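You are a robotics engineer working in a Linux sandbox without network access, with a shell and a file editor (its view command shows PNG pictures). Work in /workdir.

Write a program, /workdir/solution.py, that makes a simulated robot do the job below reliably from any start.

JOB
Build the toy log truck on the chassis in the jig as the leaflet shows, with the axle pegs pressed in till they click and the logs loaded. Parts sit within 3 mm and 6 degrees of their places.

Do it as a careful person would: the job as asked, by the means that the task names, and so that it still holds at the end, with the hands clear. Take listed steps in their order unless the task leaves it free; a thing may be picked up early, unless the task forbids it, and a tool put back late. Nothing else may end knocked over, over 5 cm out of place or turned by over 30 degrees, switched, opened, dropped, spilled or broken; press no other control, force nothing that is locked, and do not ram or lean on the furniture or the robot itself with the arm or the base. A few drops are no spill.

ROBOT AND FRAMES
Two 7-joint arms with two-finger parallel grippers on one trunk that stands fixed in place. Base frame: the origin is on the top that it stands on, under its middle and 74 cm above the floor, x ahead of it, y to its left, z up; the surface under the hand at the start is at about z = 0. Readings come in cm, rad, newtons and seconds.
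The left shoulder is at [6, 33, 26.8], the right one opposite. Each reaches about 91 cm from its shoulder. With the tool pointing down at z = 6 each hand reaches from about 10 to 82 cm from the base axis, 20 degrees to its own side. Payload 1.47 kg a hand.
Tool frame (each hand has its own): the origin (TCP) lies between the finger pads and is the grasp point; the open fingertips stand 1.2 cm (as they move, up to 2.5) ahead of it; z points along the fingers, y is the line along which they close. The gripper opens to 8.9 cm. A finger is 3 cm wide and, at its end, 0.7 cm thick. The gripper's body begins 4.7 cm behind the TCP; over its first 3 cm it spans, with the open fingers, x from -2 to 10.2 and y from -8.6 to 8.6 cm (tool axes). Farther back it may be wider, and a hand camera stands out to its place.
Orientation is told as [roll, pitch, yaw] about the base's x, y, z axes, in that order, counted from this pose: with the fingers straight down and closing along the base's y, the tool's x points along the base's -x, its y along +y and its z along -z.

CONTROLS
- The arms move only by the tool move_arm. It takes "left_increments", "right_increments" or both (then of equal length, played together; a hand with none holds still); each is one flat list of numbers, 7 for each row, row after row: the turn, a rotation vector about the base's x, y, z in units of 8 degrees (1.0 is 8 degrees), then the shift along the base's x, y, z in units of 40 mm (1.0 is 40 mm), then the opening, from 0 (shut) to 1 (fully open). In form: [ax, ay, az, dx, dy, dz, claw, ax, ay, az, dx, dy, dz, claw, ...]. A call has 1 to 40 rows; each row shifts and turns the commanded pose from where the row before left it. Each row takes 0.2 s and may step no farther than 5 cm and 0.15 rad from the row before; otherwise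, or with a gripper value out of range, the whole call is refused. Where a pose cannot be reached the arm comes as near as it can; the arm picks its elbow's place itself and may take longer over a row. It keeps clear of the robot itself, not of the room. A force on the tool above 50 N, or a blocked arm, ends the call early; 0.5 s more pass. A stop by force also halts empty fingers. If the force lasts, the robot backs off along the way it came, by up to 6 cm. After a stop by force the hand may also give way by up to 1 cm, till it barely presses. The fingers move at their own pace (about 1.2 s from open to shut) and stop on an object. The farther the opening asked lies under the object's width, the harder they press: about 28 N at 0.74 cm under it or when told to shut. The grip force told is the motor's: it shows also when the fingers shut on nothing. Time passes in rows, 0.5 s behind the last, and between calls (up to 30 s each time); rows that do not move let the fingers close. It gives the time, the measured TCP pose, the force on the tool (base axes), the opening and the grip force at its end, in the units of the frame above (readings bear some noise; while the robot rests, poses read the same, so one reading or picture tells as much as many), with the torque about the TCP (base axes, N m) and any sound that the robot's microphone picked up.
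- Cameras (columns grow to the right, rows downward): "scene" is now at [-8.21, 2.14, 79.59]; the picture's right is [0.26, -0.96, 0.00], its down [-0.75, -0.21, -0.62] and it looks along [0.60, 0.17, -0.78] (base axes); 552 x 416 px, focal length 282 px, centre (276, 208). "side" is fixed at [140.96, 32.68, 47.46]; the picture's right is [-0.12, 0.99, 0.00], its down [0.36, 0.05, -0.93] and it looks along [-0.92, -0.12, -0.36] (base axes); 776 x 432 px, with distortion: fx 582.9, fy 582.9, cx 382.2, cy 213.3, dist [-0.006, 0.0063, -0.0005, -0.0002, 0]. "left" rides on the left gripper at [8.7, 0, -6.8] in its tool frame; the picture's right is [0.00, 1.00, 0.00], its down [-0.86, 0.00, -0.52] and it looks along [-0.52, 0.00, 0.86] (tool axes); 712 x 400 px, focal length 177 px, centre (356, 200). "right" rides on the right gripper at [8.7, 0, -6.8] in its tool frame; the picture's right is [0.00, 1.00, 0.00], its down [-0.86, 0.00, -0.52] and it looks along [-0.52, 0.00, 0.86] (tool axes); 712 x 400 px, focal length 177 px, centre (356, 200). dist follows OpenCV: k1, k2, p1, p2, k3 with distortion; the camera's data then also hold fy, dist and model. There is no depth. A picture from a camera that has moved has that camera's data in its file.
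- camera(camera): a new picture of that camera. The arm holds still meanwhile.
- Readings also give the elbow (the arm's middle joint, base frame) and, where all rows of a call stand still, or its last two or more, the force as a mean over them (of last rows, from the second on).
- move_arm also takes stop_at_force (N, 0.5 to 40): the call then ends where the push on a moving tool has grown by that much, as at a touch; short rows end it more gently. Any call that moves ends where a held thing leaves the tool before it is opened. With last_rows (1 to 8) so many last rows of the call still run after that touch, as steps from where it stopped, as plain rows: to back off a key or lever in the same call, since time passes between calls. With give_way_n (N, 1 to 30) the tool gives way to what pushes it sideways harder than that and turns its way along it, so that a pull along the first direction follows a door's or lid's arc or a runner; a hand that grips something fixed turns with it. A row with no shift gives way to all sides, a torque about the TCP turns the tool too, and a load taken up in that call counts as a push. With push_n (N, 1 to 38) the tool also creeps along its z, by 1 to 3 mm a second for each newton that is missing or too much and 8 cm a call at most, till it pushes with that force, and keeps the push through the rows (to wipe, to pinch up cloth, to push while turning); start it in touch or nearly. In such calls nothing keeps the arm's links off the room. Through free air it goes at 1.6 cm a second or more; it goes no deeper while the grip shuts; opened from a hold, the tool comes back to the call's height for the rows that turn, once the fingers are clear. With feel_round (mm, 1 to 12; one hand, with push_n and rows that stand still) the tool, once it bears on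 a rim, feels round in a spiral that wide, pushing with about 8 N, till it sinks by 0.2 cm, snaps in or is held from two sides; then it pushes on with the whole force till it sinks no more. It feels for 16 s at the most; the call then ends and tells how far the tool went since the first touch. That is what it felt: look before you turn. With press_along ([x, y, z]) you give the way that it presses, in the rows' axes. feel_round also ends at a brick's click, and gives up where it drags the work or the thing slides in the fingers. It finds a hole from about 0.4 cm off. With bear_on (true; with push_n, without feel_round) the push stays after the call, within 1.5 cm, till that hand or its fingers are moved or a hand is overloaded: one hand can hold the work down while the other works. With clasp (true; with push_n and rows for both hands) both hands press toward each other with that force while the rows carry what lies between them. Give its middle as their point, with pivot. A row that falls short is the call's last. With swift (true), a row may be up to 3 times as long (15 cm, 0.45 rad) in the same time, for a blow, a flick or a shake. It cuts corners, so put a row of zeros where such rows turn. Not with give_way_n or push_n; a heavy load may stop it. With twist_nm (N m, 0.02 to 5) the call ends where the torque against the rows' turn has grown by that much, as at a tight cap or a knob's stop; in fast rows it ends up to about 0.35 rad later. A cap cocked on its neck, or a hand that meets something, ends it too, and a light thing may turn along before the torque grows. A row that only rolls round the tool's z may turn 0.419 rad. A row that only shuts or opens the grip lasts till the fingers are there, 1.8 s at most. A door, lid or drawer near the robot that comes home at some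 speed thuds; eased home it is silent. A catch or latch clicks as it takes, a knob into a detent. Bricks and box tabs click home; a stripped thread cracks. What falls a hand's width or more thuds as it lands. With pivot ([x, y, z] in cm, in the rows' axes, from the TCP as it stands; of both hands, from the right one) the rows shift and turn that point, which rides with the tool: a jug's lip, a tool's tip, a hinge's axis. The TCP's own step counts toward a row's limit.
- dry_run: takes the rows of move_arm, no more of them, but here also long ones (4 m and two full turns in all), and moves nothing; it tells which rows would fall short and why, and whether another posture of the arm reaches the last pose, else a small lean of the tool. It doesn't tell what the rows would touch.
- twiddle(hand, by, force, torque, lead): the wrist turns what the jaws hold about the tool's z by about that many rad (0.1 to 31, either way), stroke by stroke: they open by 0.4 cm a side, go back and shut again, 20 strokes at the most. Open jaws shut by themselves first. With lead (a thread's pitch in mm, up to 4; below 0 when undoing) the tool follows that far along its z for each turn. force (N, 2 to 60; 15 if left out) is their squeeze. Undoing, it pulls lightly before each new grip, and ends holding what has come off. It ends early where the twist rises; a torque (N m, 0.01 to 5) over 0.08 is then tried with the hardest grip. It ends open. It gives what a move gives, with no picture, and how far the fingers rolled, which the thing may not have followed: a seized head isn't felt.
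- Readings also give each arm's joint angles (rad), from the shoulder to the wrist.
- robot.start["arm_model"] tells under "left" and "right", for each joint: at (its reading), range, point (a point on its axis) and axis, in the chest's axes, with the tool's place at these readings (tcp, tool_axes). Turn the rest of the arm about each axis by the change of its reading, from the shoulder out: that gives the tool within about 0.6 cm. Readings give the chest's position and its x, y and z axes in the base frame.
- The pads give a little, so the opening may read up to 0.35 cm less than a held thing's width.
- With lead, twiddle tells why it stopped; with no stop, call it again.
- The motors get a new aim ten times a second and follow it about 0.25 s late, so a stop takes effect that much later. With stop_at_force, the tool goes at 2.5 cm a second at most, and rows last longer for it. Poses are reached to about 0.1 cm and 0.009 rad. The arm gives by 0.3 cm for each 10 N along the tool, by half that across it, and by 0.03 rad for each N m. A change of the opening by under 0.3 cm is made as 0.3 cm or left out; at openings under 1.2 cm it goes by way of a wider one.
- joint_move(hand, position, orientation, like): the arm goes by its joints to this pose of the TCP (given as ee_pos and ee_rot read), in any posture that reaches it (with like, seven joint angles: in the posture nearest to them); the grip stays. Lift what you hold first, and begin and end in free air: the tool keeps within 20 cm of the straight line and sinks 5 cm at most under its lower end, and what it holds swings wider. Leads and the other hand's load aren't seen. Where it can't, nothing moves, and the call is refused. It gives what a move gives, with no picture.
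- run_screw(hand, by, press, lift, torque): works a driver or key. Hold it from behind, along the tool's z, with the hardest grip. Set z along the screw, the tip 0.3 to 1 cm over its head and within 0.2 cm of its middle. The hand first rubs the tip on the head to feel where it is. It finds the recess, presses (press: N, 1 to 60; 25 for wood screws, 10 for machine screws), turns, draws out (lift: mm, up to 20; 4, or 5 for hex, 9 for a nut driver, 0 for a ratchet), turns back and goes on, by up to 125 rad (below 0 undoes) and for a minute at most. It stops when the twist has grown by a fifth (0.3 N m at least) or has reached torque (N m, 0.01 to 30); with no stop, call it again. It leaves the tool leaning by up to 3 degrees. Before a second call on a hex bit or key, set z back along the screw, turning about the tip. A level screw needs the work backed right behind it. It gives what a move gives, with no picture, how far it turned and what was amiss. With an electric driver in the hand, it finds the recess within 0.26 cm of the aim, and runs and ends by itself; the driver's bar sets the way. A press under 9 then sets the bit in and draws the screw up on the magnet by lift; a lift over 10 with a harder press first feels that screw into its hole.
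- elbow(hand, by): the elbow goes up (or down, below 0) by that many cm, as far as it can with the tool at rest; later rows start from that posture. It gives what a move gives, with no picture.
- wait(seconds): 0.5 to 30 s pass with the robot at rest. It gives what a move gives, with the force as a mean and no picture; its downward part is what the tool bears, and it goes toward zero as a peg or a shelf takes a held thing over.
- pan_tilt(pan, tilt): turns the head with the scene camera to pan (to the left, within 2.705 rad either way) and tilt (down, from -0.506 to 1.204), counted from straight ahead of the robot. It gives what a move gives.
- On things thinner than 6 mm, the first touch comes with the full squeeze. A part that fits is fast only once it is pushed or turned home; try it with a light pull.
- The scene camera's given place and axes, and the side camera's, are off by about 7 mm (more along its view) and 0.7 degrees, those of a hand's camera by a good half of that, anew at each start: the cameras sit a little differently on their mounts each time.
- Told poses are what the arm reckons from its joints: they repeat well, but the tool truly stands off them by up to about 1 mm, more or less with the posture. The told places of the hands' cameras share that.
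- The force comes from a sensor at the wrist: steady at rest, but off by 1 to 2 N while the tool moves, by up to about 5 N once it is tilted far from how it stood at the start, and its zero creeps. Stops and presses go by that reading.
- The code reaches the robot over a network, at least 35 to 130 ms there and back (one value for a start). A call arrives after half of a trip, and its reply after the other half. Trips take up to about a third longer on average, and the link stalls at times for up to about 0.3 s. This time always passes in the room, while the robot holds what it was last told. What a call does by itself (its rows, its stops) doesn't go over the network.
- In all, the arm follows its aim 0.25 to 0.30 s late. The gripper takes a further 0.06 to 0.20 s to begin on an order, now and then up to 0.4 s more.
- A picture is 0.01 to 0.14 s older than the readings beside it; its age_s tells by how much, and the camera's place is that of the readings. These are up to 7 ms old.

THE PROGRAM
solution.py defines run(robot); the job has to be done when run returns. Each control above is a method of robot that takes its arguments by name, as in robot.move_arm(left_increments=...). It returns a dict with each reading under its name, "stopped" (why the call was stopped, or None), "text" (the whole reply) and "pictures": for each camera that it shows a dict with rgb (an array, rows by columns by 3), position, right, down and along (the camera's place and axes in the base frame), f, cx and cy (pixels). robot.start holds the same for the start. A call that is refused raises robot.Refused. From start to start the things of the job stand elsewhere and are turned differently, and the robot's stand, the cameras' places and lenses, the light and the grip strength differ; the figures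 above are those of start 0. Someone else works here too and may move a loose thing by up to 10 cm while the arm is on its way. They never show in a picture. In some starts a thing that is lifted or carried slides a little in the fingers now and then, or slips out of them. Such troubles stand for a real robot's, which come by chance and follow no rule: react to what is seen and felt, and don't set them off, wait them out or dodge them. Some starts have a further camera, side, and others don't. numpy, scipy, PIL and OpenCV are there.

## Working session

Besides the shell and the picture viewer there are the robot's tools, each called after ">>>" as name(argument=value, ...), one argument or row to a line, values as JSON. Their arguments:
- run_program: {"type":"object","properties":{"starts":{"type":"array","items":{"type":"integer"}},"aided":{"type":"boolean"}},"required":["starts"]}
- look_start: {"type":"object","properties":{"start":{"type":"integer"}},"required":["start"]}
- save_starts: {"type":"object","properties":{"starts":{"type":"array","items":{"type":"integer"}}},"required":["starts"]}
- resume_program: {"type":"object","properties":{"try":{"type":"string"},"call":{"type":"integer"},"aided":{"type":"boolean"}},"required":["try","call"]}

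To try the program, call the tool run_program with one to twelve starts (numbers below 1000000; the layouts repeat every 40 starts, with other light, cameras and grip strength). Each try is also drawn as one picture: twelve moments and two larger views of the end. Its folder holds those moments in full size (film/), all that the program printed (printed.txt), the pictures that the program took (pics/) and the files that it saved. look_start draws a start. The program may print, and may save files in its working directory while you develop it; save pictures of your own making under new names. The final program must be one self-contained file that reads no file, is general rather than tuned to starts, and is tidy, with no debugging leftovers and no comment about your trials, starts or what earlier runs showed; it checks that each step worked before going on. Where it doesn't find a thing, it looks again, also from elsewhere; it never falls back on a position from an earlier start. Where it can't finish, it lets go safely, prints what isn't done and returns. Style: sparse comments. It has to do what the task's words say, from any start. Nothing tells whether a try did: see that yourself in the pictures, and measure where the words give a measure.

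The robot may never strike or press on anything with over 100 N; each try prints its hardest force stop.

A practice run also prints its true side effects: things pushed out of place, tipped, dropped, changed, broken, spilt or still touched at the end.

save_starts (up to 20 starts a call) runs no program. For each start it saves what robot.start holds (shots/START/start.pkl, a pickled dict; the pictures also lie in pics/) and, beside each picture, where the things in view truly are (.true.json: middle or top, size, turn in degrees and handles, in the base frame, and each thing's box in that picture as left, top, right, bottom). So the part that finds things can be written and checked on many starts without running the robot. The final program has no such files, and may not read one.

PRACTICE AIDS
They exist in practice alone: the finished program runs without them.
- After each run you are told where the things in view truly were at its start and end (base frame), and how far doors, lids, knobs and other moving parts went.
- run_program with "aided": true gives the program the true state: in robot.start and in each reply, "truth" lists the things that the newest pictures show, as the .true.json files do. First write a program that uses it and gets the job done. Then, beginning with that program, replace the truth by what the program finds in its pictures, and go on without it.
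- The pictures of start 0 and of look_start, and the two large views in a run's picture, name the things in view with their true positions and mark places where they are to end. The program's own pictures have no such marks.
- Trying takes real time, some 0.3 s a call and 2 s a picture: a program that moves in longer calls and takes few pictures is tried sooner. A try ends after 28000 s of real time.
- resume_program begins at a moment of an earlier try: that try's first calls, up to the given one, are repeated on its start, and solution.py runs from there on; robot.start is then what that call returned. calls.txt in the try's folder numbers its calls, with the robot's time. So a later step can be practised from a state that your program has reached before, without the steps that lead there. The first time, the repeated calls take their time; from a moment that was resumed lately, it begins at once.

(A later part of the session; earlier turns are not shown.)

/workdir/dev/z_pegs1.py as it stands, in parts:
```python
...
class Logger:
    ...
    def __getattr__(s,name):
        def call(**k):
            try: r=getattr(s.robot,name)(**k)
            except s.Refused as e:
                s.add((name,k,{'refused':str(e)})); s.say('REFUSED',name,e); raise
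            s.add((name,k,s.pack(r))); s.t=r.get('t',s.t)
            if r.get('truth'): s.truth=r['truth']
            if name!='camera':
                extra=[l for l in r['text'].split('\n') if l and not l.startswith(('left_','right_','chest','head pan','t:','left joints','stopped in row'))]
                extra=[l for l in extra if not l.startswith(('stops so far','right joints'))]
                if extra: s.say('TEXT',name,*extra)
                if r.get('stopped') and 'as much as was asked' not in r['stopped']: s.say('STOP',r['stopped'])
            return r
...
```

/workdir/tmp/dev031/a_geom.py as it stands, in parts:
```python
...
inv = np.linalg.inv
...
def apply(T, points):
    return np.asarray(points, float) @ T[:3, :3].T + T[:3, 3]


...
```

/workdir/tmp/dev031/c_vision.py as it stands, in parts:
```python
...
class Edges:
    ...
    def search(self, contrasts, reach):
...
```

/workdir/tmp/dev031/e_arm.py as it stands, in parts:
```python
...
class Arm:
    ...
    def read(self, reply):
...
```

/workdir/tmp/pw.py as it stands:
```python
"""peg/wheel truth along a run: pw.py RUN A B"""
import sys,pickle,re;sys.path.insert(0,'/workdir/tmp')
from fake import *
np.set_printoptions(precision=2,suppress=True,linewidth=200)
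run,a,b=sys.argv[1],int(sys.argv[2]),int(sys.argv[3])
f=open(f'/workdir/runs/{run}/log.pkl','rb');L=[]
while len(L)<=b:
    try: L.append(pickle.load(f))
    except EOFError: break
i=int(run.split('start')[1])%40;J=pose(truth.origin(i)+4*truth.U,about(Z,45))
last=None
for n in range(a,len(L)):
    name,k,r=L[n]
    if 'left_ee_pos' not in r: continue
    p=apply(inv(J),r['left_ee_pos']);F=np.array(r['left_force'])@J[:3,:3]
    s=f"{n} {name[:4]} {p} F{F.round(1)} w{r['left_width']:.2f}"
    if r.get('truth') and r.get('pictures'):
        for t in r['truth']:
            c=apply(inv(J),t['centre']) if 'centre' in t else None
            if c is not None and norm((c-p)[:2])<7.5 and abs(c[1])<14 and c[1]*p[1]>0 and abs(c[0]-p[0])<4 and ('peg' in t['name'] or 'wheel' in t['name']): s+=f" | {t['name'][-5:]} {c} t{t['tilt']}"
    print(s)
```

```bash
cd /workdir && python3 - <<'EOF'
s=open('tmp/pw.py').read()
s=s.replace("""    if 'left_ee_pos' not in r: continue
    p=apply(inv(J),r['left_ee_pos']);F=np.array(r['left_force'])@J[:3,:3]
    s=f"{n} {name[:4]} {p} F{F.round(1)} w{r['left_width']:.2f}"
""","""    s=f'{n} cam'
    if 'left_ee_pos' in r:
        p=apply(inv(J),r['left_ee_pos']);F=np.array(r['left_force'])@J[:3,:3]
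        s=f"{n} {name[:4]} {p} F{F.round(1)} w{r['left_width']:.2f}"
""").replace("if r.get('truth') and r.get('pictures'):","if r.get('truth'):").replace("    print(s)","    if '|' in s or os.environ.get('ALL'): print(s)")
open('tmp/pw.py','w').write(s)
EOF
python3 tmp/pw.py 038_start10003 425 484;echo; python3 tmp/pw.py 038_start10020 186 224; echo;python3 tmp/pw.py 038_start10036 255 290; echo; python3 tmp/pw.py 038_start10005 104 160;  python3 tmp/pw.py 038_start10005 196 238
```

```text
187 move [-6.09 12.78  7.51] F[0.1 0.2 0. ] w1.43 | e peg [-6.09 10.04  6.8 ] t99
188 move [-6.07 12.8   4.25] F[-0.1  0.3 -0.1] w1.43 | e peg [-6.09 10.04  3.5 ] t99
189 move [-6.08 10.53  4.37] F[0.1 0.4 0.4] w1.43 | wheel [-6.16  4.6   3.9 ] t90 | e peg [-6.09  7.78  3.7 ] t99
190 move [-6.13 10.54  4.56] F[-0.  -0.1 -0.1] w1.43 | wheel [-6.16  4.6   3.9 ] t90 | e peg [-6.16  7.85  3.8 ] t99
191 move [-6.16  9.41  4.5 ] F[ 0.1  1.1 -0.2] w1.43 | wheel [-6.16  4.45  4.1 ] t89 | e peg [-6.16  6.72  3.8 ] t100
192 move [-6.18  9.38  4.53] F[0.3 4.7 0.3] w1.43 | wheel [-6.16  4.45  4.1 ] t88 | e peg [-6.23  6.65  3.8 ] t100
193 move [-6.21  9.33  4.45] F[0.1 7.8 1.2] w1.43 | wheel [-6.16  4.45  4.1 ] t88 | e peg [-6.16  6.58  3.8 ] t101
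194 move [-6.11  9.58  4.75] F[ 0.1  0.1 -0.2] w1.43 | wheel [-6.16  4.74  4.5 ] t92 | e peg [-6.16  6.86  4.1 ] t101
195 move [-6.12  9.43  4.6 ] F[-0.4  1.5 -0.1] w1.43 | wheel [-6.16  4.6   4.3 ] t90 | e peg [-6.16  6.72  4.  ] t100
196 move [-6.25  9.33  4.64] F[0.6 5.7 0. ] w1.43 | wheel [-6.16  4.45  4.3 ] t88 | e peg [-6.23  6.65  4.  ] t100
197 move [-6.23  9.29  4.64] F[-0.1  8.8  1.2] w1.43 | wheel [-6.16  4.45  4.3 ] t88 | e peg [-6.16  6.58  4.  ] t100
198 move [-6.14  9.52  4.86] F[0.  0.3 0.2] w1.43 | wheel [-6.16  4.74  4.5 ] t92 | e peg [-6.16  6.86  4.2 ] t99
199 move [-6.09  9.31  4.84] F[ 0.3  0.4 -0.2] w1.43 | wheel [-6.09  4.53  4.5 ] t92 | e peg [-6.09  6.65  4.2 ] t99
200 move [-6.18  9.25  4.77] F[0.4 5.2 1.5] w1.43 | wheel [-6.16  4.45  4.4 ] t90 | e peg [-6.16  6.58  4.1 ] t100
201 move [-6.22  9.21  4.78] F[1.3 6.4 1. ] w1.43 | wheel [-6.16  4.45  4.4 ] t90 | e peg [-6.23  6.51  4.1 ] t100
202 move [-6.23  9.15  4.76] F[1.1 9.2 1.3] w1.43 | wheel [-6.16  4.45  4.4 ] t91 | e peg [-6.16  6.43  4.1 ] t100
203 move [-6.11  9.36  4.44] F[-0.1  0.1  1. ] w1.43 | wheel [-6.16  5.16  4.1 ] t106 | e peg [-6.16  6.72  3.8 ] t101
204 move [-6.1   9.12  4.38] F[0.2 0.6 1.5] w1.43 | wheel [-6.09  4.95  4.2 ] t104 | e peg [-6.16  6.43  3.8 ] t103
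205 move [-6.16  8.99  4.38] F[0.3 1.  1.4] w1.43 | wheel [-6.16  4.74  4.2 ] t103 | e peg [-6.16  6.29  3.8 ] t103
206 move [-6.2   8.65  4.37] F[-0.1  0.6  0.3] w1.43 | wheel [-6.23  4.81  4.2 ] t105 | e peg [-6.23  5.94  3.9 ] t105
207 move [-6.2   8.64  4.33] F[0.4 5.1 1.2] w1.43 | wheel [-6.23  4.81  4.2 ] t105 | e peg [-6.23  5.94  3.8 ] t105
208 move [-6.2   8.58  4.23] F[ 0.2  6.6 -0.3] w1.43 | wheel [-6.16  4.88  4.2 ] t108 | e peg [-6.23  5.94  3.8 ] t108
209 move [-6.17  8.49  4.28] F[ 0.8  7.4 -1.1] w1.43 | wheel [-6.23  5.09  4.2 ] t111 | e peg [-6.16  5.87  3.9 ] t111
210 move [-5.99  8.75  4.57] F[ 0.4  0.1 -0.3] w1.43 | wheel [-6.02  5.3   4.5 ] t112 | e peg [-6.02  6.15  4.2 ] t111
211 move [-5.95  8.49  4.53] F[0.2 0.5 0. ] w1.43 | wheel [-6.02  5.16  4.5 ] t111 | e peg [-5.94  5.94  4.2 ] t111
212 move [-6.06  8.41  4.43] F[0.8 4.  0. ] w1.43 | wheel [-6.09  5.09  4.4 ] t113 | e peg [-6.02  5.87  4.1 ] t113
213 move [-6.07  8.39  4.43] F[ 0.5  7.  -1. ] w1.43 | wheel [-6.09  5.09  4.4 ] t113 | e peg [-6.02  5.87  4.1 ] t114
214 move [-6.09  8.43  4.47] F[0.  0.8 0.4] w1.43 | wheel [-6.16  5.16  4.5 ] t113 | e peg [-6.09  5.94  4.2 ] t114
215 move [-6.09  8.43  4.46] F[0.1 0.2 0.3] w2.31 | wheel [-6.16  5.44  4.  ] t115 | e peg [-6.16  6.15  3.6 ] t119
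216 move [-6.05  8.48  9.5 ] F[0.2 0.1 0. ] w2.31 | wheel [-6.16  6.58  3.7 ] t144 | e peg [-6.16  6.72  3.4 ] t140
217 cam | wheel [-6.16  6.58  3.7 ] t144 | e peg [-6.16  6.72  3.4 ] t140
218 move [-8.36  8.15 12.47] F[0.4 0.2 0.1] w8.89 | wheel [-6.16  6.58  3.7 ] t144 | e peg [-6.16  6.72  3.4 ] t140
219 cam | wheel [-6.16  6.58  3.7 ] t144 | e peg [-6.16  6.72  3.4 ] t140

256 move [-6.21 12.57  7.74] F[ 0.4 -0.6  0.2] w1.43 | e peg [-6.21  9.88  6.6 ] t98
257 move [-6.17 12.65  4.84] F[-0.3 -0.6  0.3] w1.43 | e peg [-6.14  9.95  3.7 ] t98
258 move [-6.16 10.34  4.98] F[-0.2 -0.6  0.4] w1.43 | wheel [-6.21  4.65  3.9 ] t90 | e peg [-6.14  7.69  3.9 ] t98
259 move [-6.15 10.52  4.96] F[-0.  -0.7  0.7] w1.43 | wheel [-6.21  4.65  3.9 ] t90 | e peg [-6.14  7.83  3.9 ] t98
260 move [-6.2   9.34  4.91] F[-0.1  1.  -0.2] w1.43 | wheel [-6.21  4.51  4.1 ] t90 | e peg [-6.21  6.63  3.9 ] t100
261 move [-6.2   9.29  4.91] F[-0.5  4.2  1. ] w1.43 | wheel [-6.21  4.51  4.1 ] t89 | e peg [-6.14  6.56  3.9 ] t99
262 move [-6.16  9.22  4.92] F[-1.1  6.7  2.1] w1.43 | wheel [-6.21  4.51  4.1 ] t89 | e peg [-6.14  6.56  3.9 ] t99
263 move [-6.15  9.34  5.15] F[-0.1 -0.8 -0.2] w1.43 | wheel [-6.14  4.58  4.4 ] t91 | e peg [-6.07  6.63  4.1 ] t99
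264 move [-6.15  9.23  5.09] F[-0.2  2.3  0.8] w1.43 | wheel [-6.07  4.51  4.3 ] t89 | e peg [-6.14  6.56  4.  ] t99
265 move [-6.15  9.2   5.04] F[-0.2  5.   2.5] w1.43 | wheel [-6.14  4.44  4.2 ] t89 | e peg [-6.14  6.56  4.  ] t99
266 move [-6.17  9.19  5.05] F[0.6 6.4 2.7] w1.43 | wheel [-6.14  4.44  4.2 ] t89 | e peg [-6.14  6.56  4.  ] t99
267 move [-6.1   9.24  5.29] F[-0.5 -0.5  0.2] w1.43 | wheel [-6.07  4.51  4.5 ] t91 | e peg [-6.14  6.56  4.2 ] t99
268 move [-6.19  9.17  5.26] F[0.1 2.2 1.1] w1.43 | wheel [-6.14  4.44  4.4 ] t90 | e peg [-6.21  6.49  4.2 ] t99
269 move [-6.18  9.16  5.19] F[-0.4  4.9  1.8] w1.43 | wheel [-6.14  4.44  4.4 ] t90 | e peg [-6.14  6.42  4.1 ] t99
270 move [-6.2   9.13  5.19] F[0.6 6.1 1.8] w1.43 | wheel [-6.14  4.44  4.4 ] t91 | e peg [-6.14  6.42  4.1 ] t99
271 move [-6.18  9.1   5.21] F[-0.1  6.8  0.9] w1.43 | wheel [-6.14  4.44  4.4 ] t90 | e peg [-6.14  6.42  4.1 ] t99
272 move [-6.17  9.2   4.9 ] F[-0.3 -0.6  0.6] w1.43 | wheel [-6.14  5.    4.2 ] t105 | e peg [-6.14  6.56  3.9 ] t100
273 move [-6.11  9.03  4.83] F[-0.4  0.4  1.7] w1.43 | wheel [-6.07  4.79  4.2 ] t102 | e peg [-6.07  6.35  3.8 ] t102
274 move [-6.23  8.77  4.8 ] F[0.  1.7 2.1] w1.43 | wheel [-6.14  4.72  4.2 ] t103 | e peg [-6.21  6.06  3.9 ] t103
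275 move [-6.18  8.65  4.77] F[-0.8  2.5  1.3] w1.43 | wheel [-6.14  4.86  4.2 ] t104 | e peg [-6.14  5.99  3.9 ] t104
276 move [-6.17  8.64  4.77] F[-1.3  3.5  0.8] w1.43 | wheel [-6.14  4.86  4.2 ] t104 | e peg [-6.14  5.99  3.9 ] t104
277 move [-6.17  8.58  4.69] F[-0.6  5.9  0.5] w1.43 | wheel [-6.14  4.86  4.2 ] t106 | e peg [-6.14  5.99  3.8 ] t106
278 move [-6.17  8.57  4.66] F[-0.6  6.2  0.2] w1.43 | wheel [-6.14  4.86  4.2 ] t106 | e peg [-6.14  5.99  3.8 ] t106
279 move [-6.16  8.46  4.74] F[-0.1  7.1 -0.8] w1.43 | wheel [-6.14  5.    4.2 ] t109 | e peg [-6.14  5.99  3.9 ] t109
280 move [-6.15  8.47  4.72] F[-0.2  2.1 -1.2] w1.43 | wheel [-6.14  5.    4.2 ] t110 | e peg [-6.07  5.92  3.9 ] t110
281 move [-6.12  8.35  4.8 ] F[-0.4 -0.6  0. ] w2.31 | wheel [-6.14  5.29  4.  ] t116 | e peg [-6.14  6.28  3.4 ] t120
282 move [-6.19  8.45  9.77] F[-0.1 -0.3  0.1] w2.31 | wheel [-6.14  6.28  3.7 ] t138 | e peg [-6.14  6.7   3.3 ] t134
283 cam | wheel [-6.14  6.28  3.7 ] t138 | e peg [-6.14  6.7   3.3 ] t134
284 move [-6.21  8.92 13.07] F[ 0.4 -0.4  0.4] w8.89 | wheel [-6.14  6.28  3.7 ] t138 | e peg [-6.14  6.7   3.3 ] t134
285 cam | wheel [-6.14  6.28  3.7 ] t138 | e peg [-6.14  6.7   3.3 ] t134

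105 move [ -6.11 -12.67   7.18] F[-0.1  0.6  0.2] w1.45 | e peg [ -6.12 -10.01   6.  ] t101
106 move [ -6.11 -12.66   4.82] F[-0.3  0.   0.1] w1.45 | e peg [ -6.12 -10.01   3.7 ] t101
107 move [ -6.11 -10.39   4.98] F[-0.3  0.1  0.5] w1.45 | wheel [-6.19 -4.7   3.9 ] t90 | e peg [-6.12 -7.74  3.8 ] t101
108 move [ -6.14 -10.06   5.01] F[-0.4 -0.6  0. ] w1.45 | wheel [-6.26 -4.49  3.9 ] t92 | e peg [-6.12 -7.46  3.8 ] t100
109 move [ -6.14 -10.03   5.05] F[ 0.2 -4.6 -0.1] w1.45 | wheel [-6.26 -4.49  3.9 ] t92 | e peg [-6.05 -7.39  3.8 ] t100
110 move [ -6.14 -10.01   5.04] F[ 0.3 -7.2 -0.8] w1.45 | wheel [-6.26 -4.49  3.9 ] t92 | e peg [-6.05 -7.39  3.8 ] t100
111 move [ -6.09 -12.73   4.92] F[0.1 0.7 0.2] w1.45 | e peg [ -6.05 -10.08   3.8 ] t100
112 move [ -6.09 -10.47   5.05] F[-0.4  0.6 -0.4] w1.45 | wheel [-6.19 -4.56  3.9 ] t90 | e peg [-6.05 -7.81  3.9 ] t100
113 move [ -6.14 -10.05   5.08] F[-0.8 -0.5 -0.2] w1.45 | wheel [-6.19 -4.56  3.9 ] t92 | e peg [-6.12 -7.46  3.9 ] t100
114 move [ -6.14 -10.05   5.15] F[ 0.1 -4.  -1.3] w1.45 | wheel [-6.12 -4.49  4.  ] t92 | e peg [-6.05 -7.39  4.  ] t100
115 move [ -6.14 -10.03   5.18] F[-0.4 -6.9 -1.3] w1.45 | wheel [-6.12 -4.49  4.  ] t92 | e peg [-6.05 -7.39  4.  ] t100
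116 move [ -6.11 -12.66   5.07] F[-0.5  0.5  0.2] w1.45 | e peg [ -6.12 -10.01   3.9 ] t100
117 move [ -6.15 -10.5    4.84] F[-0.2  0.6  0.1] w1.45 | wheel [-6.19 -4.56  3.9 ] t90 | e peg [-6.12 -7.88  3.7 ] t100
118 move [-6.13 -9.33  4.89] F[-0.4  0.4  0. ] w1.45 | wheel [-6.05 -4.56  3.9 ] t91 | e peg [-6.05 -6.68  3.7 ] t99
119 move [-6.12 -9.28  4.89] F[-1.2 -2.1  0.9] w1.45 | wheel [-6.12 -4.49  3.9 ] t92 | e peg [-6.12 -6.61  3.7 ] t99
120 move [-6.13 -9.26  4.9 ] F[-1.  -4.5  0.9] w1.45 | wheel [-6.12 -4.49  3.9 ] t92 | e peg [-6.12 -6.61  3.7 ] t99
121 move [-6.14 -9.22  4.93] F[-0.1 -7.4  0.1] w1.45 | wheel [-6.12 -4.49  3.9 ] t92 | e peg [-6.12 -6.61  3.7 ] t99
122 move [-6.12 -9.43  4.83] F[-0.3  0.6  0.3] w1.45 | wheel [-6.12 -4.63  3.9 ] t88 | e peg [-6.12 -6.75  3.6 ] t99
123 move [-6.09 -9.26  5.01] F[-0.2 -1.1  0.3] w1.45 | wheel [-6.05 -4.56  4.1 ] t91 | e peg [-6.12 -6.61  3.8 ] t99
124 move [-6.15 -9.19  5.12] F[ 1.  -6.6 -0.7] w1.45 | wheel [-6.12 -4.49  4.1 ] t92 | e peg [-6.12 -6.61  3.9 ] t98
125 move [-6.15 -9.34  5.04] F[-0.2  0.4 -0.1] w1.45 | wheel [-6.12 -4.63  4.1 ] t90 | e peg [-6.12 -6.75  3.8 ] t98
126 move [-6.11 -9.21  5.11] F[-0.1 -0.7 -0.1] w1.45 | wheel [-6.05 -4.56  4.1 ] t91 | e peg [-6.12 -6.61  3.9 ] t98
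127 move [-6.11 -9.17  5.21] F[-0.  -5.8 -1.1] w1.45 | wheel [-6.12 -4.49  4.1 ] t92 | e peg [-6.05 -6.54  3.9 ] t97
128 move [-6.11 -9.12  5.24] F[ 0.9 -6.3 -0.2] w1.45 | wheel [-6.12 -4.49  4.1 ] t92 | e peg [-6.12 -6.47  4.  ] t97
129 move [-6.12 -9.04  5.24] F[ 0.5 -7.6  0.3] w1.45 | wheel [-6.12 -4.49  4.1 ] t92 | e peg [-6.12 -6.47  4.  ] t97
130 move [-6.13 -9.25  4.66] F[-1.1  0.4  1.7] w1.45 | wheel [-6.12 -4.77  3.9 ] t85 | e peg [-6.12 -6.61  3.6 ] t102
131 move [-6.1  -9.15  4.73] F[-0.1 -2.8  0.4] w1.45 | wheel [-6.12 -4.63  4.  ] t87 | e peg [-6.12 -6.61  3.6 ] t102
132 move [-6.11 -9.11  4.74] F[-0.1 -3.7  0.6] w1.45 | wheel [-6.12 -4.63  3.9 ] t88 | e peg [-6.12 -6.61  3.6 ] t101
133 move [-6.14 -9.07  4.77] F[ 0.6 -5.2  1.3] w1.45 | wheel [-6.12 -4.63  3.9 ] t88 | e peg [-6.12 -6.47  3.6 ] t101
134 move [-6.14 -8.96  4.81] F[-0.8 -7.1  2.3] w1.45 | wheel [-6.19 -4.56  3.9 ] t90 | e peg [-6.12 -6.47  3.6 ] t99
135 move [-5.99 -9.16  4.82] F[-1.6  0.6  1.7] w1.45 | wheel [-6.05 -4.7   4.  ] t86 | e peg [-5.98 -6.61  3.7 ] t100
136 move [-5.95 -9.06  4.89] F[-2.  -2.   1.6] w1.45 | wheel [-5.98 -4.63  4.  ] t88 | e peg [-5.91 -6.54  3.7 ] t100
137 move [-5.95 -9.02  4.91] F[-1.3 -3.7  1.7] w1.45 | wheel [-5.98 -4.63  4.  ] t89 | e peg [-5.98 -6.47  3.7 ] t100
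138 move [-5.97 -8.96  4.95] F[-0.4 -5.9  1.2] w1.45 | wheel [-5.91 -4.56  4.  ] t90 | e peg [-5.91 -6.4   3.8 ] t99
139 move [-5.97 -8.93  4.94] F[-0.9 -6.7  2.8] w1.45 | wheel [-5.91 -4.56  4.  ] t90 | e peg [-5.91 -6.4   3.7 ] t99
140 move [-6.16 -9.1   4.77] F[0.5 0.6 0.7] w1.45 | wheel [-6.19 -4.7   3.9 ] t86 | e peg [-6.19 -6.54  3.6 ] t100
141 move [-6.3  -8.99  4.87] F[ 1.6 -1.8  1.4] w1.45 | wheel [-6.26 -4.63  4.  ] t88 | e peg [-6.26 -6.47  3.7 ] t100
142 move [-6.33 -8.95  4.9 ] F[ 1.  -3.5  1.5] w1.45 | wheel [-6.33 -4.56  4.  ] t88 | e peg [-6.33 -6.4   3.7 ] t99
143 move [-6.33 -8.94  4.91] F[ 0.6 -4.8  2.2] w1.45 | wheel [-6.33 -4.56  4.  ] t89 | e peg [-6.33 -6.4   3.7 ] t99
144 move [-6.32 -8.9   4.92] F[-0.6 -6.9  2.9] w1.45 | wheel [-6.33 -4.56  4.  ] t89 | e peg [-6.33 -6.4   3.7 ] t99
145 move [-6.15 -9.07  4.78] F[-1.   1.1  1. ] w1.45 | wheel [-6.12 -4.77  3.9 ] t85 | e peg [-6.19 -6.54  3.6 ] t100
146 move [-6.09 -8.97  4.84] F[-1.3 -1.8 -0.2] w1.45 | wheel [-6.05 -4.7   4.  ] t87 | e peg [-6.12 -6.47  3.7 ] t100
147 move [-6.06 -8.89  4.94] F[-0.3 -3.5  0.8] w1.45 | wheel [-6.05 -4.56  4.  ] t89 | e peg [-6.05 -6.4   3.7 ] t99
148 move [-6.09 -8.87  4.94] F[ 0.5 -4.7  1.4] w1.45 | wheel [-6.05 -4.56  4.  ] t89 | e peg [-6.12 -6.33  3.7 ] t98
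149 move [-6.16 -8.82  4.91] F[-0.2 -7.4  1.8] w1.45 | wheel [-6.19 -4.56  3.9 ] t90 | e peg [-6.12 -6.33  3.7 ] t97
150 move [-6.14 -8.85  4.9 ] F[-0.5 -1.3  0.4] w1.45 | wheel [-6.19 -4.56  3.9 ] t90 | e peg [-6.12 -6.33  3.7 ] t97
151 move [-6.14 -8.85  4.89] F[0.  0.  0.1] w2.31 | wheel [-6.19 -4.56  3.9 ] t90 | e peg [-6.12 -7.04  3.  ] t117
152 move [-6.18 -8.81  9.86] F[-0.4  0.5  0.2] w2.31 | wheel [-6.19 -4.56  3.9 ] t90 | e peg [-6.12 -7.04  3.  ] t117
153 cam | wheel [-6.19 -4.56  3.9 ] t90 | e peg [-6.12 -7.04  3.  ] t117
154 move [-7.73 -4.09 13.42] F[-0.1  0.4  0.1] w8.84 | wheel [-6.19 -4.56  3.9 ] t90 | e peg [-6.12 -7.04  3.  ] t117
155 cam | wheel [-6.19 -4.56  3.9 ] t90 | e peg [-6.12 -7.04  3.  ] t117
156 move [-9.35  9.78 16.79] F[-0.4  0.1 -0.2] w8.84 | wheel [-6.19  4.63  3.9 ] t90
157 cam | wheel [-6.19  4.63  3.9 ] t90
158 move [ 6.26  0.95 16.83] F[0.1 0.5 0.3] w8.84 | wheel [6.61 4.7  3.9 ] t90
159 move [ 6.27  1.01 13.43] F[0.  0.1 0.1] w8.84 | wheel [6.61 4.7  3.9 ] t90
160 cam | wheel [6.61 4.7  3.9 ] t90
196 move [-6.18 -9.71  4.33] F[-0.3  0.3  0.4] w1.45 | wheel [-6.19 -4.56  3.9 ] t90 | e peg [-6.12 -7.04  3.  ] t117
197 move [ -5.53 -11.82   8.97] F[-0.4  1.2 -0.3] w1.45 | wheel [-6.19 -7.67  6.1 ] t128 | e peg [ -6.12 -10.15   6.6 ] t89
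198 move [ -5.48 -11.87   6.28] F[-0.4  1.1  1.5] w1.45 | wheel [-6.19 -7.67  3.8 ] t126 | e peg [ -6.12 -10.15   4.1 ] t96
199 cam | wheel [-6.19 -7.67  3.8 ] t126 | e peg [ -6.12 -10.15   4.1 ] t96
200 move [-5.52 -9.62  6.29] F[-0.7  1.7 -0.4] w1.45 | wheel [-6.55 -6.33  2.5 ] t170 | e peg [-6.12 -7.88  4.1 ] t95
201 move [-5.56 -7.69  6.31] F[-0.5  0.5 -0.4] w1.45 | wheel [-6.55 -6.33  2.5 ] t170 | e peg [-6.12 -6.05  4.1 ] t95
202 move [-5.56 -7.67  6.33] F[-0.8 -2.4 -0.8] w1.45 | wheel [-6.55 -6.33  2.5 ] t170 | e peg [-6.12 -6.05  4.1 ] t95
203 move [-5.57 -7.66  6.35] F[-0.1 -6.4 -1. ] w1.45 | wheel [-6.55 -6.33  2.5 ] t170 | e peg [-6.12 -6.05  4.1 ] t94
204 move [-5.44 -7.97  6.46] F[-0.6  1.  -0.5] w1.45 | wheel [-6.55 -6.33  2.5 ] t170 | e peg [-6.05 -6.26  4.3 ] t95
205 move [-5.56 -7.71  6.45] F[-1.1 -3.  -0.7] w1.45 | wheel [-6.55 -6.33  2.5 ] t170 | e peg [-6.12 -6.05  4.3 ] t95
206 move [-5.53 -7.71  6.45] F[-1.6 -4.3  0.5] w1.45 | wheel [-6.55 -6.33  2.5 ] t170 | e peg [-6.12 -6.05  4.3 ] t95
207 move [-5.54 -7.7   6.46] F[-0.9 -7.1 -0.7] w1.45 | wheel [-6.55 -6.33  2.5 ] t170 | e peg [-6.12 -6.05  4.3 ] t95
208 move [-5.49 -7.96  6.56] F[ 0.   1.7 -0.3] w1.45 | wheel [-6.55 -6.33  2.5 ] t170 | e peg [-6.05 -6.26  4.3 ] t95
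209 move [-5.5  -7.73  6.64] F[-0.8 -0.2 -0.5] w1.45 | wheel [-6.55 -6.33  2.5 ] t170 | e peg [-6.12 -6.05  4.4 ] t95
210 move [-5.51 -7.71  6.65] F[-0.4 -4.6 -0.1] w1.45 | wheel [-6.55 -6.33  2.5 ] t170 | e peg [-6.12 -6.05  4.5 ] t95
211 move [-5.6  -7.69  6.69] F[ 0.2 -7.6 -1.1] w1.45 | wheel [-6.55 -6.33  2.5 ] t170 | e peg [-6.12 -6.05  4.5 ] t94
212 move [-5.49 -7.95  6.13] F[-0.5  1.2 -0.4] w1.45 | wheel [-6.55 -6.33  2.5 ] t170 | e peg [-6.05 -6.26  4.1 ] t100
213 move [-5.53 -7.69  6.12] F[0.  1.3 0.8] w1.45 | wheel [-6.55 -6.33  2.5 ] t169 | e peg [-6.12 -6.05  4.1 ] t100
214 move [-5.56 -7.66  6.15] F[ 0.4 -3.2 -1. ] w1.45 | wheel [-6.55 -6.33  2.5 ] t170 | e peg [-6.12 -6.05  4.1 ] t100
215 move [-5.59 -7.64  6.22] F[ 0.4 -6.7 -1.6] w1.45 | wheel [-6.55 -6.33  2.5 ] t170 | e peg [-6.12 -6.05  4.1 ] t99
216 move [-5.4  -7.81  6.27] F[-0.6  1.3 -0.3] w1.45 | wheel [-6.55 -6.33  2.5 ] t170 | e peg [-5.98 -6.19  4.2 ] t100
217 move [-5.29 -7.62  6.23] F[-0.5  1.5 -0.3] w1.45 | wheel [-6.55 -6.33  2.5 ] t170 | e peg [-5.84 -6.05  4.2 ] t100
218 move [-5.41 -7.59  6.38] F[-0.1 -2.8  0.2] w1.45 | wheel [-6.55 -6.33  2.5 ] t170 | e peg [-5.91 -5.98  4.3 ] t99
219 move [-5.42 -7.58  6.4 ] F[-0.  -6.1 -0.8] w1.45 | wheel [-6.55 -6.33  2.5 ] t170 | e peg [-5.91 -5.98  4.3 ] t99
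220 move [-5.68 -7.82  6.23] F[-0.6  1.3 -0.3] w1.45 | wheel [-6.55 -6.33  2.5 ] t170 | e peg [-6.19 -6.26  4.2 ] t101
221 move [-5.69 -7.61  6.36] F[-0.6  0.5 -0.2] w1.45 | wheel [-6.55 -6.33  2.5 ] t170 | e peg [-6.19 -5.98  4.3 ] t101
222 move [-5.69 -7.58  6.36] F[-0.5 -4.6 -0.3] w1.45 | wheel [-6.55 -6.33  2.5 ] t170 | e peg [-6.19 -5.98  4.3 ] t101
223 move [-5.7  -7.57  6.33] F[-0.8 -5.8 -0.5] w1.45 | wheel [-6.55 -6.33  2.5 ] t170 | e peg [-6.19 -5.98  4.3 ] t101
224 move [-5.52 -7.72  6.25] F[-0.2  1.3 -0.3] w1.45 | wheel [-6.55 -6.33  2.5 ] t170 | e peg [-6.05 -6.12  4.3 ] t104
225 move [-5.51 -7.55  6.3 ] F[-0.1 -0.1 -0.3] w1.45 | wheel [-6.55 -6.33  2.5 ] t170 | e peg [-6.05 -5.98  4.4 ] t103
226 move [-5.52 -7.54  6.33] F[ 0.4 -3.4 -0.9] w1.45 | wheel [-6.55 -6.33  2.5 ] t170 | e peg [-6.05 -5.98  4.4 ] t103
227 move [-5.55 -7.52  6.32] F[-0.  -5.9 -1. ] w1.45 | wheel [-6.55 -6.33  2.5 ] t170 | e peg [-6.05 -5.98  4.4 ] t103
228 move [-5.56 -7.54  6.28] F[-0.5  0.5 -0.7] w1.45 | wheel [-6.55 -6.33  2.5 ] t170 | e peg [-6.05 -5.98  4.4 ] t104
229 move [-5.55 -7.54  6.28] F[-0.7  1.7  0. ] w2.25 | wheel [-6.55 -6.33  2.5 ] t170 | e peg [-6.05 -5.98  4.  ] t100
230 move [-4.22 -7.52 11.06] F[-0.5  1.5 -0.5] w2.25 | wheel [-6.55 -6.33  2.5 ] t170 | e peg [-6.05 -5.98  4.  ] t99
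231 cam | wheel [-6.55 -6.33  2.5 ] t170 | e peg [-6.05 -5.98  4.  ] t99
232 move [-7.64 -3.62 13.48] F[-0.3  0.6  0.2] w8.88 | wheel [-6.55 -6.33  2.5 ] t170 | e peg [-6.05 -5.98  4.  ] t99
233 cam | wheel [-6.55 -6.33  2.5 ] t170 | e peg [-6.05 -5.98  4.  ] t99
234 move [-9.37 10.3  16.76] F[-0.6  0.5 -0.2] w8.88 | wheel [-6.19  4.63  3.9 ] t90
235 cam | wheel [-6.19  4.63  3.9 ] t90
236 move [ 6.27  1.63 16.83] F[0.  0.4 0.5] w8.88 | wheel [6.61 4.7  3.9 ] t90
237 move [ 6.27  1.58 13.42] F[-0.7  0.1  0.6] w8.88 | wheel [6.61 4.7  3.9 ] t90
238 cam | wheel [6.61 4.7  3.9 ] t90Traceback (most recent call last):
  File "/workdir/tmp/pw.py", line 21, in <module>
    if c is not None and norm((c-p)[:2])<7.5 and abs(c[1])<14 and c[1]*p[1]>0 and abs(c[0]-p[0])<4 and ('peg' in t['name'] or 'wheel' in t['name']): s+=f" | {t['name'][-5:]} {c} t{t['tilt']}"
                                 ^
NameError: name 'p' is not defined. Did you mean: 'np'?
```

```bash
cd /workdir && sed -i "s/^last=None/p=np.zeros(3)/" tmp/pw.py; python3 tmp/pw.py 038_start10003 428 476 | sed 's/ w1.4. / /' | awk 'NR<16 || NR%2==0'; python3 - <<'EOF'
import glob,re,numpy as np,collections
H=collections.Counter()
for f in sorted(glob.glob('/workdir/runs/0[012]*_start*/notes.txt')+glob.glob('/workdir/runs/030_start*/notes.txt')):
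    seq=[];tag=''
    for l in open(f):
        if 'AIMERR' in l: tag='*'
        if ' SLID ' in l and ' peg ' in l: seq.append('SLID'+re.sub(r'\s+',' ',l[l.index(' peg ')+4:l.index(' jig')]))
        if ' insert peg' in l: seq.append(float(re.search(r'\] (-?[\d.]+) F',l).group(1)))
        if ' pressed ' in l:
            ok=re.search(r'\] (-?[\d.]+) F',l).group(1)
            if len(seq)==1 and not isinstance(seq[0],str) and seq[0]<.27 and ok=='1.00': H['plain'+tag]+=1
            else: print(f[14:27],tag,seq,ok)
            seq=[];tag=''
print(H)
EOF
```

```text
428 move [-6.22 12.14  7.47] F[-0.1  0.7  0.1] | e peg [-6.26  9.93  5.3 ] t91
429 move [-6.18 12.17  6.03] F[-0.5  0.9  0.4] | e peg [-6.26  9.93  3.8 ] t91
430 cam | e peg [-6.26  9.93  3.8 ] t91
431 move [-6.18  9.94  6.16] F[-0.7  0.8 -0.2] | wheel [-6.19  4.63  4.3 ] t81 | e peg [-6.19  7.74  4.  ] t90
432 move [-6.19  9.6   6.15] F[-0.2  0.9 -0.2] | wheel [-6.19  4.49  3.9 ] t88 | e peg [-6.19  7.46  4.  ] t93
433 move [-6.14  9.55  6.13] F[-1.1  5.1  0.2] | wheel [-6.12  4.42  3.9 ] t88 | e peg [-6.12  7.39  4.  ] t94
434 move [-6.13  9.53  6.13] F[-0.6  6.4 -1.2] | wheel [-6.12  4.42  3.9 ] t88 | e peg [-6.12  7.39  4.  ] t95
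435 move [-6.15  9.51  6.13] F[-0.3  9.9 -0.6] | wheel [-6.12  4.42  3.9 ] t88 | e peg [-6.12  7.39  4.  ] t95
436 move [-6.08 12.35  6.24] F[-0.4  1.1 -0.4] | e peg [-6.12 10.22  4.2 ] t95
437 cam | e peg [-6.12 10.22  4.2 ] t95
438 move [-6.06 12.12  7.74] F[-0.2  1.2 -0.3] | e peg [-6.12 10.08  5.6 ] t92
439 move [-6.17 12.12  6.12] F[-0.6  1.1  0. ] | e peg [-6.26 10.08  3.9 ] t92
440 cam | e peg [-6.26 10.08  3.9 ] t92
441 move [-6.13  9.81  6.28] F[-0.1  1.1  0.3] | wheel [-6.12  4.56  3.9 ] t90 | e peg [-6.19  7.88  4.1 ] t91
442 move [-6.14  7.97  6.23] F[-0.6  1.8 -0.4] | wheel [-6.19  4.49  4.1 ] t89 | e peg [-6.19  6.05  4.1 ] t93
443 move [-6.15  7.95  6.28] F[-0.2  5.2  0.1] | wheel [-6.19  4.49  4.2 ] t89 | e peg [-6.19  6.05  4.1 ] t93
445 move [-6.11  8.17  6.51] F[-0.2  1.1 -0.1] | wheel [-6.12  4.7   4.5 ] t95 | e peg [-6.19  6.19  4.4 ] t95
447 move [-6.2   7.96  6.34] F[0.4 7.6 0.3] | wheel [-6.19  4.63  4.3 ] t96 | e peg [-6.19  6.05  4.2 ] t94
449 move [-6.15  8.14  6.63] F[-0.4  1.4 -0.1] | wheel [-6.19  4.91  4.5 ] t94 | e peg [-6.19  6.19  4.5 ] t94
451 move [-6.19  7.94  6.46] F[0.1 5.7 0.8] | wheel [-6.19  4.77  4.5 ] t96 | e peg [-6.19  6.05  4.4 ] t96
453 move [-6.18  7.91  6.44] F[ 0.  10.2  0.1] | wheel [-6.19  4.77  4.5 ] t96 | e peg [-6.19  6.05  4.4 ] t96
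455 move [-6.16  7.93  6.09] F[0.2 3.5 1. ] | wheel [-6.19  4.77  4.2 ] t95 | e peg [-6.19  6.05  4.1 ] t98
457 move [-6.15  7.91  6.07] F[-1.1  7.7  0.3] | wheel [-6.19  4.77  4.2 ] t95 | e peg [-6.19  6.05  4.1 ] t98
459 move [-6.02  8.03  6.37] F[-0.8  1.  -0.1] | wheel [-6.05  4.91  4.6 ] t100 | e peg [-6.05  6.19  4.4 ] t100
461 move [-6.02  7.88  6.16] F[-1.8  5.4  0.5] | wheel [-6.05  4.77  4.4 ] t100 | e peg [-6.05  6.05  4.2 ] t100
463 move [-6.01  7.84  6.14] F[-1.6  9.8 -0.3] | wheel [-6.05  4.77  4.4 ] t101 | e peg [-6.05  6.05  4.2 ] t101
465 move [-6.33  7.83  6.27] F[-0.2  1.3  0. ] | wheel [-6.4  4.7  4.5] t100 | e peg [-6.4   5.98  4.3 ] t101
467 move [-6.31  7.79  6.16] F[-0.4  8.3  0. ] | wheel [-6.33  4.77  4.5 ] t101 | e peg [-6.33  5.9   4.3 ] t102
469 move [-6.13  7.82  6.29] F[0.8 3.9 0.5] | wheel [-6.19  4.77  4.7 ] t101 | e peg [-6.12  5.98  4.4 ] t103
471 move [-6.18  7.74  6.16] F[ 0.6  6.3 -0.8] | wheel [-6.19  4.77  4.6 ] t102 | e peg [-6.19  5.9   4.3 ] t105
473 move [-6.19  7.77  6.21] F[-0.1  2.  -0.6] | wheel [-6.26  4.84  4.7 ] t102 | e peg [-6.26  5.98  4.4 ] t106
475 move [-6.23  7.78 11.23] F[-0.4  0.9  0.1] w2.27 | wheel [-6.19  6.19  3.8 ] t134 | e peg [-6.12  6.82  3.3 ] t130
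008_start47/n  [0.58, 0.08] 1.00
008_start47/n  ['SLID [-0.03 -0.37 0.12] [-4.1 0. 0.3] 0.72', 1.62, 1.61, -0.02] 1.00
009_start103/  [1.87, 1.85, 0.03] 1.00
009_start94/n  [0.43, -0.1] 0.00
015_start33/n  [0.23] 0.00
015_start33/n  [] 1.00
016_start187/  [1.83, 1.8, 0.0] 1.00
016_start187/  [1.86, 1.85, -0.01] 1.00
016_start192/  [1.86, 1.81, 0.02] 1.00
016_start192/  [1.84, 1.86, 0.03] 1.00
019_start130/  ['SLID [0.02 0.02 0.06] [-4.1 -0. 0.1] 1.05', 1.87, 1.86, 0.04] 1.00
019_start50/n  [1.81, 1.83, 0.02] 1.00
019_start50/n  [1.85, 0.59, 0.46, 0.42, -0.01] 1.00
019_start64/n  [1.83, 1.79, 0.01] 1.00
021_start9029  [0.78, 0.8, 0.57, 0.21] 1.00
022_start144/  [1.83, 1.77, 0.05] 1.00
022_start64/n  [1.85, 0.36, 0.04] 1.00
023_start203/  [1.86, 1.83, -0.03] 1.00
023_start209/  [1.87, 0.43, -0.01] 1.00
023_start210/  [1.85, 1.84, 0.04] 1.00
024_start220/  [1.91, 1.92, 0.02] 1.00
030_start187/ * [0.43] 0.00
030_start187/  [] 1.00
030_start187/ * ['SLID [-0.02 0.02 0.04] [-3.7 -0. -0.2] 1.03', 1.99, 0.06] 1.00
030_start192/ * [1.89, 0.01] 1.00
030_start192/ * [1.83, -0.01] 1.00
030_start203/ * [1.87, 1.9, 'SLID [0.01 0.03 0.14] [-4.4 -0. -0.1] 1.08', 0.03] 1.00
030_start209/ * [1.82, 1.85, 0.05] 1.00
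030_start229/ * [0.44] 1.00
030_start229/ * [1.86, 0.03] 1.00
030_start229/ * [1.8, -0.02] 1.00
Counter({'plain': 317, 'plain*': 15})
```

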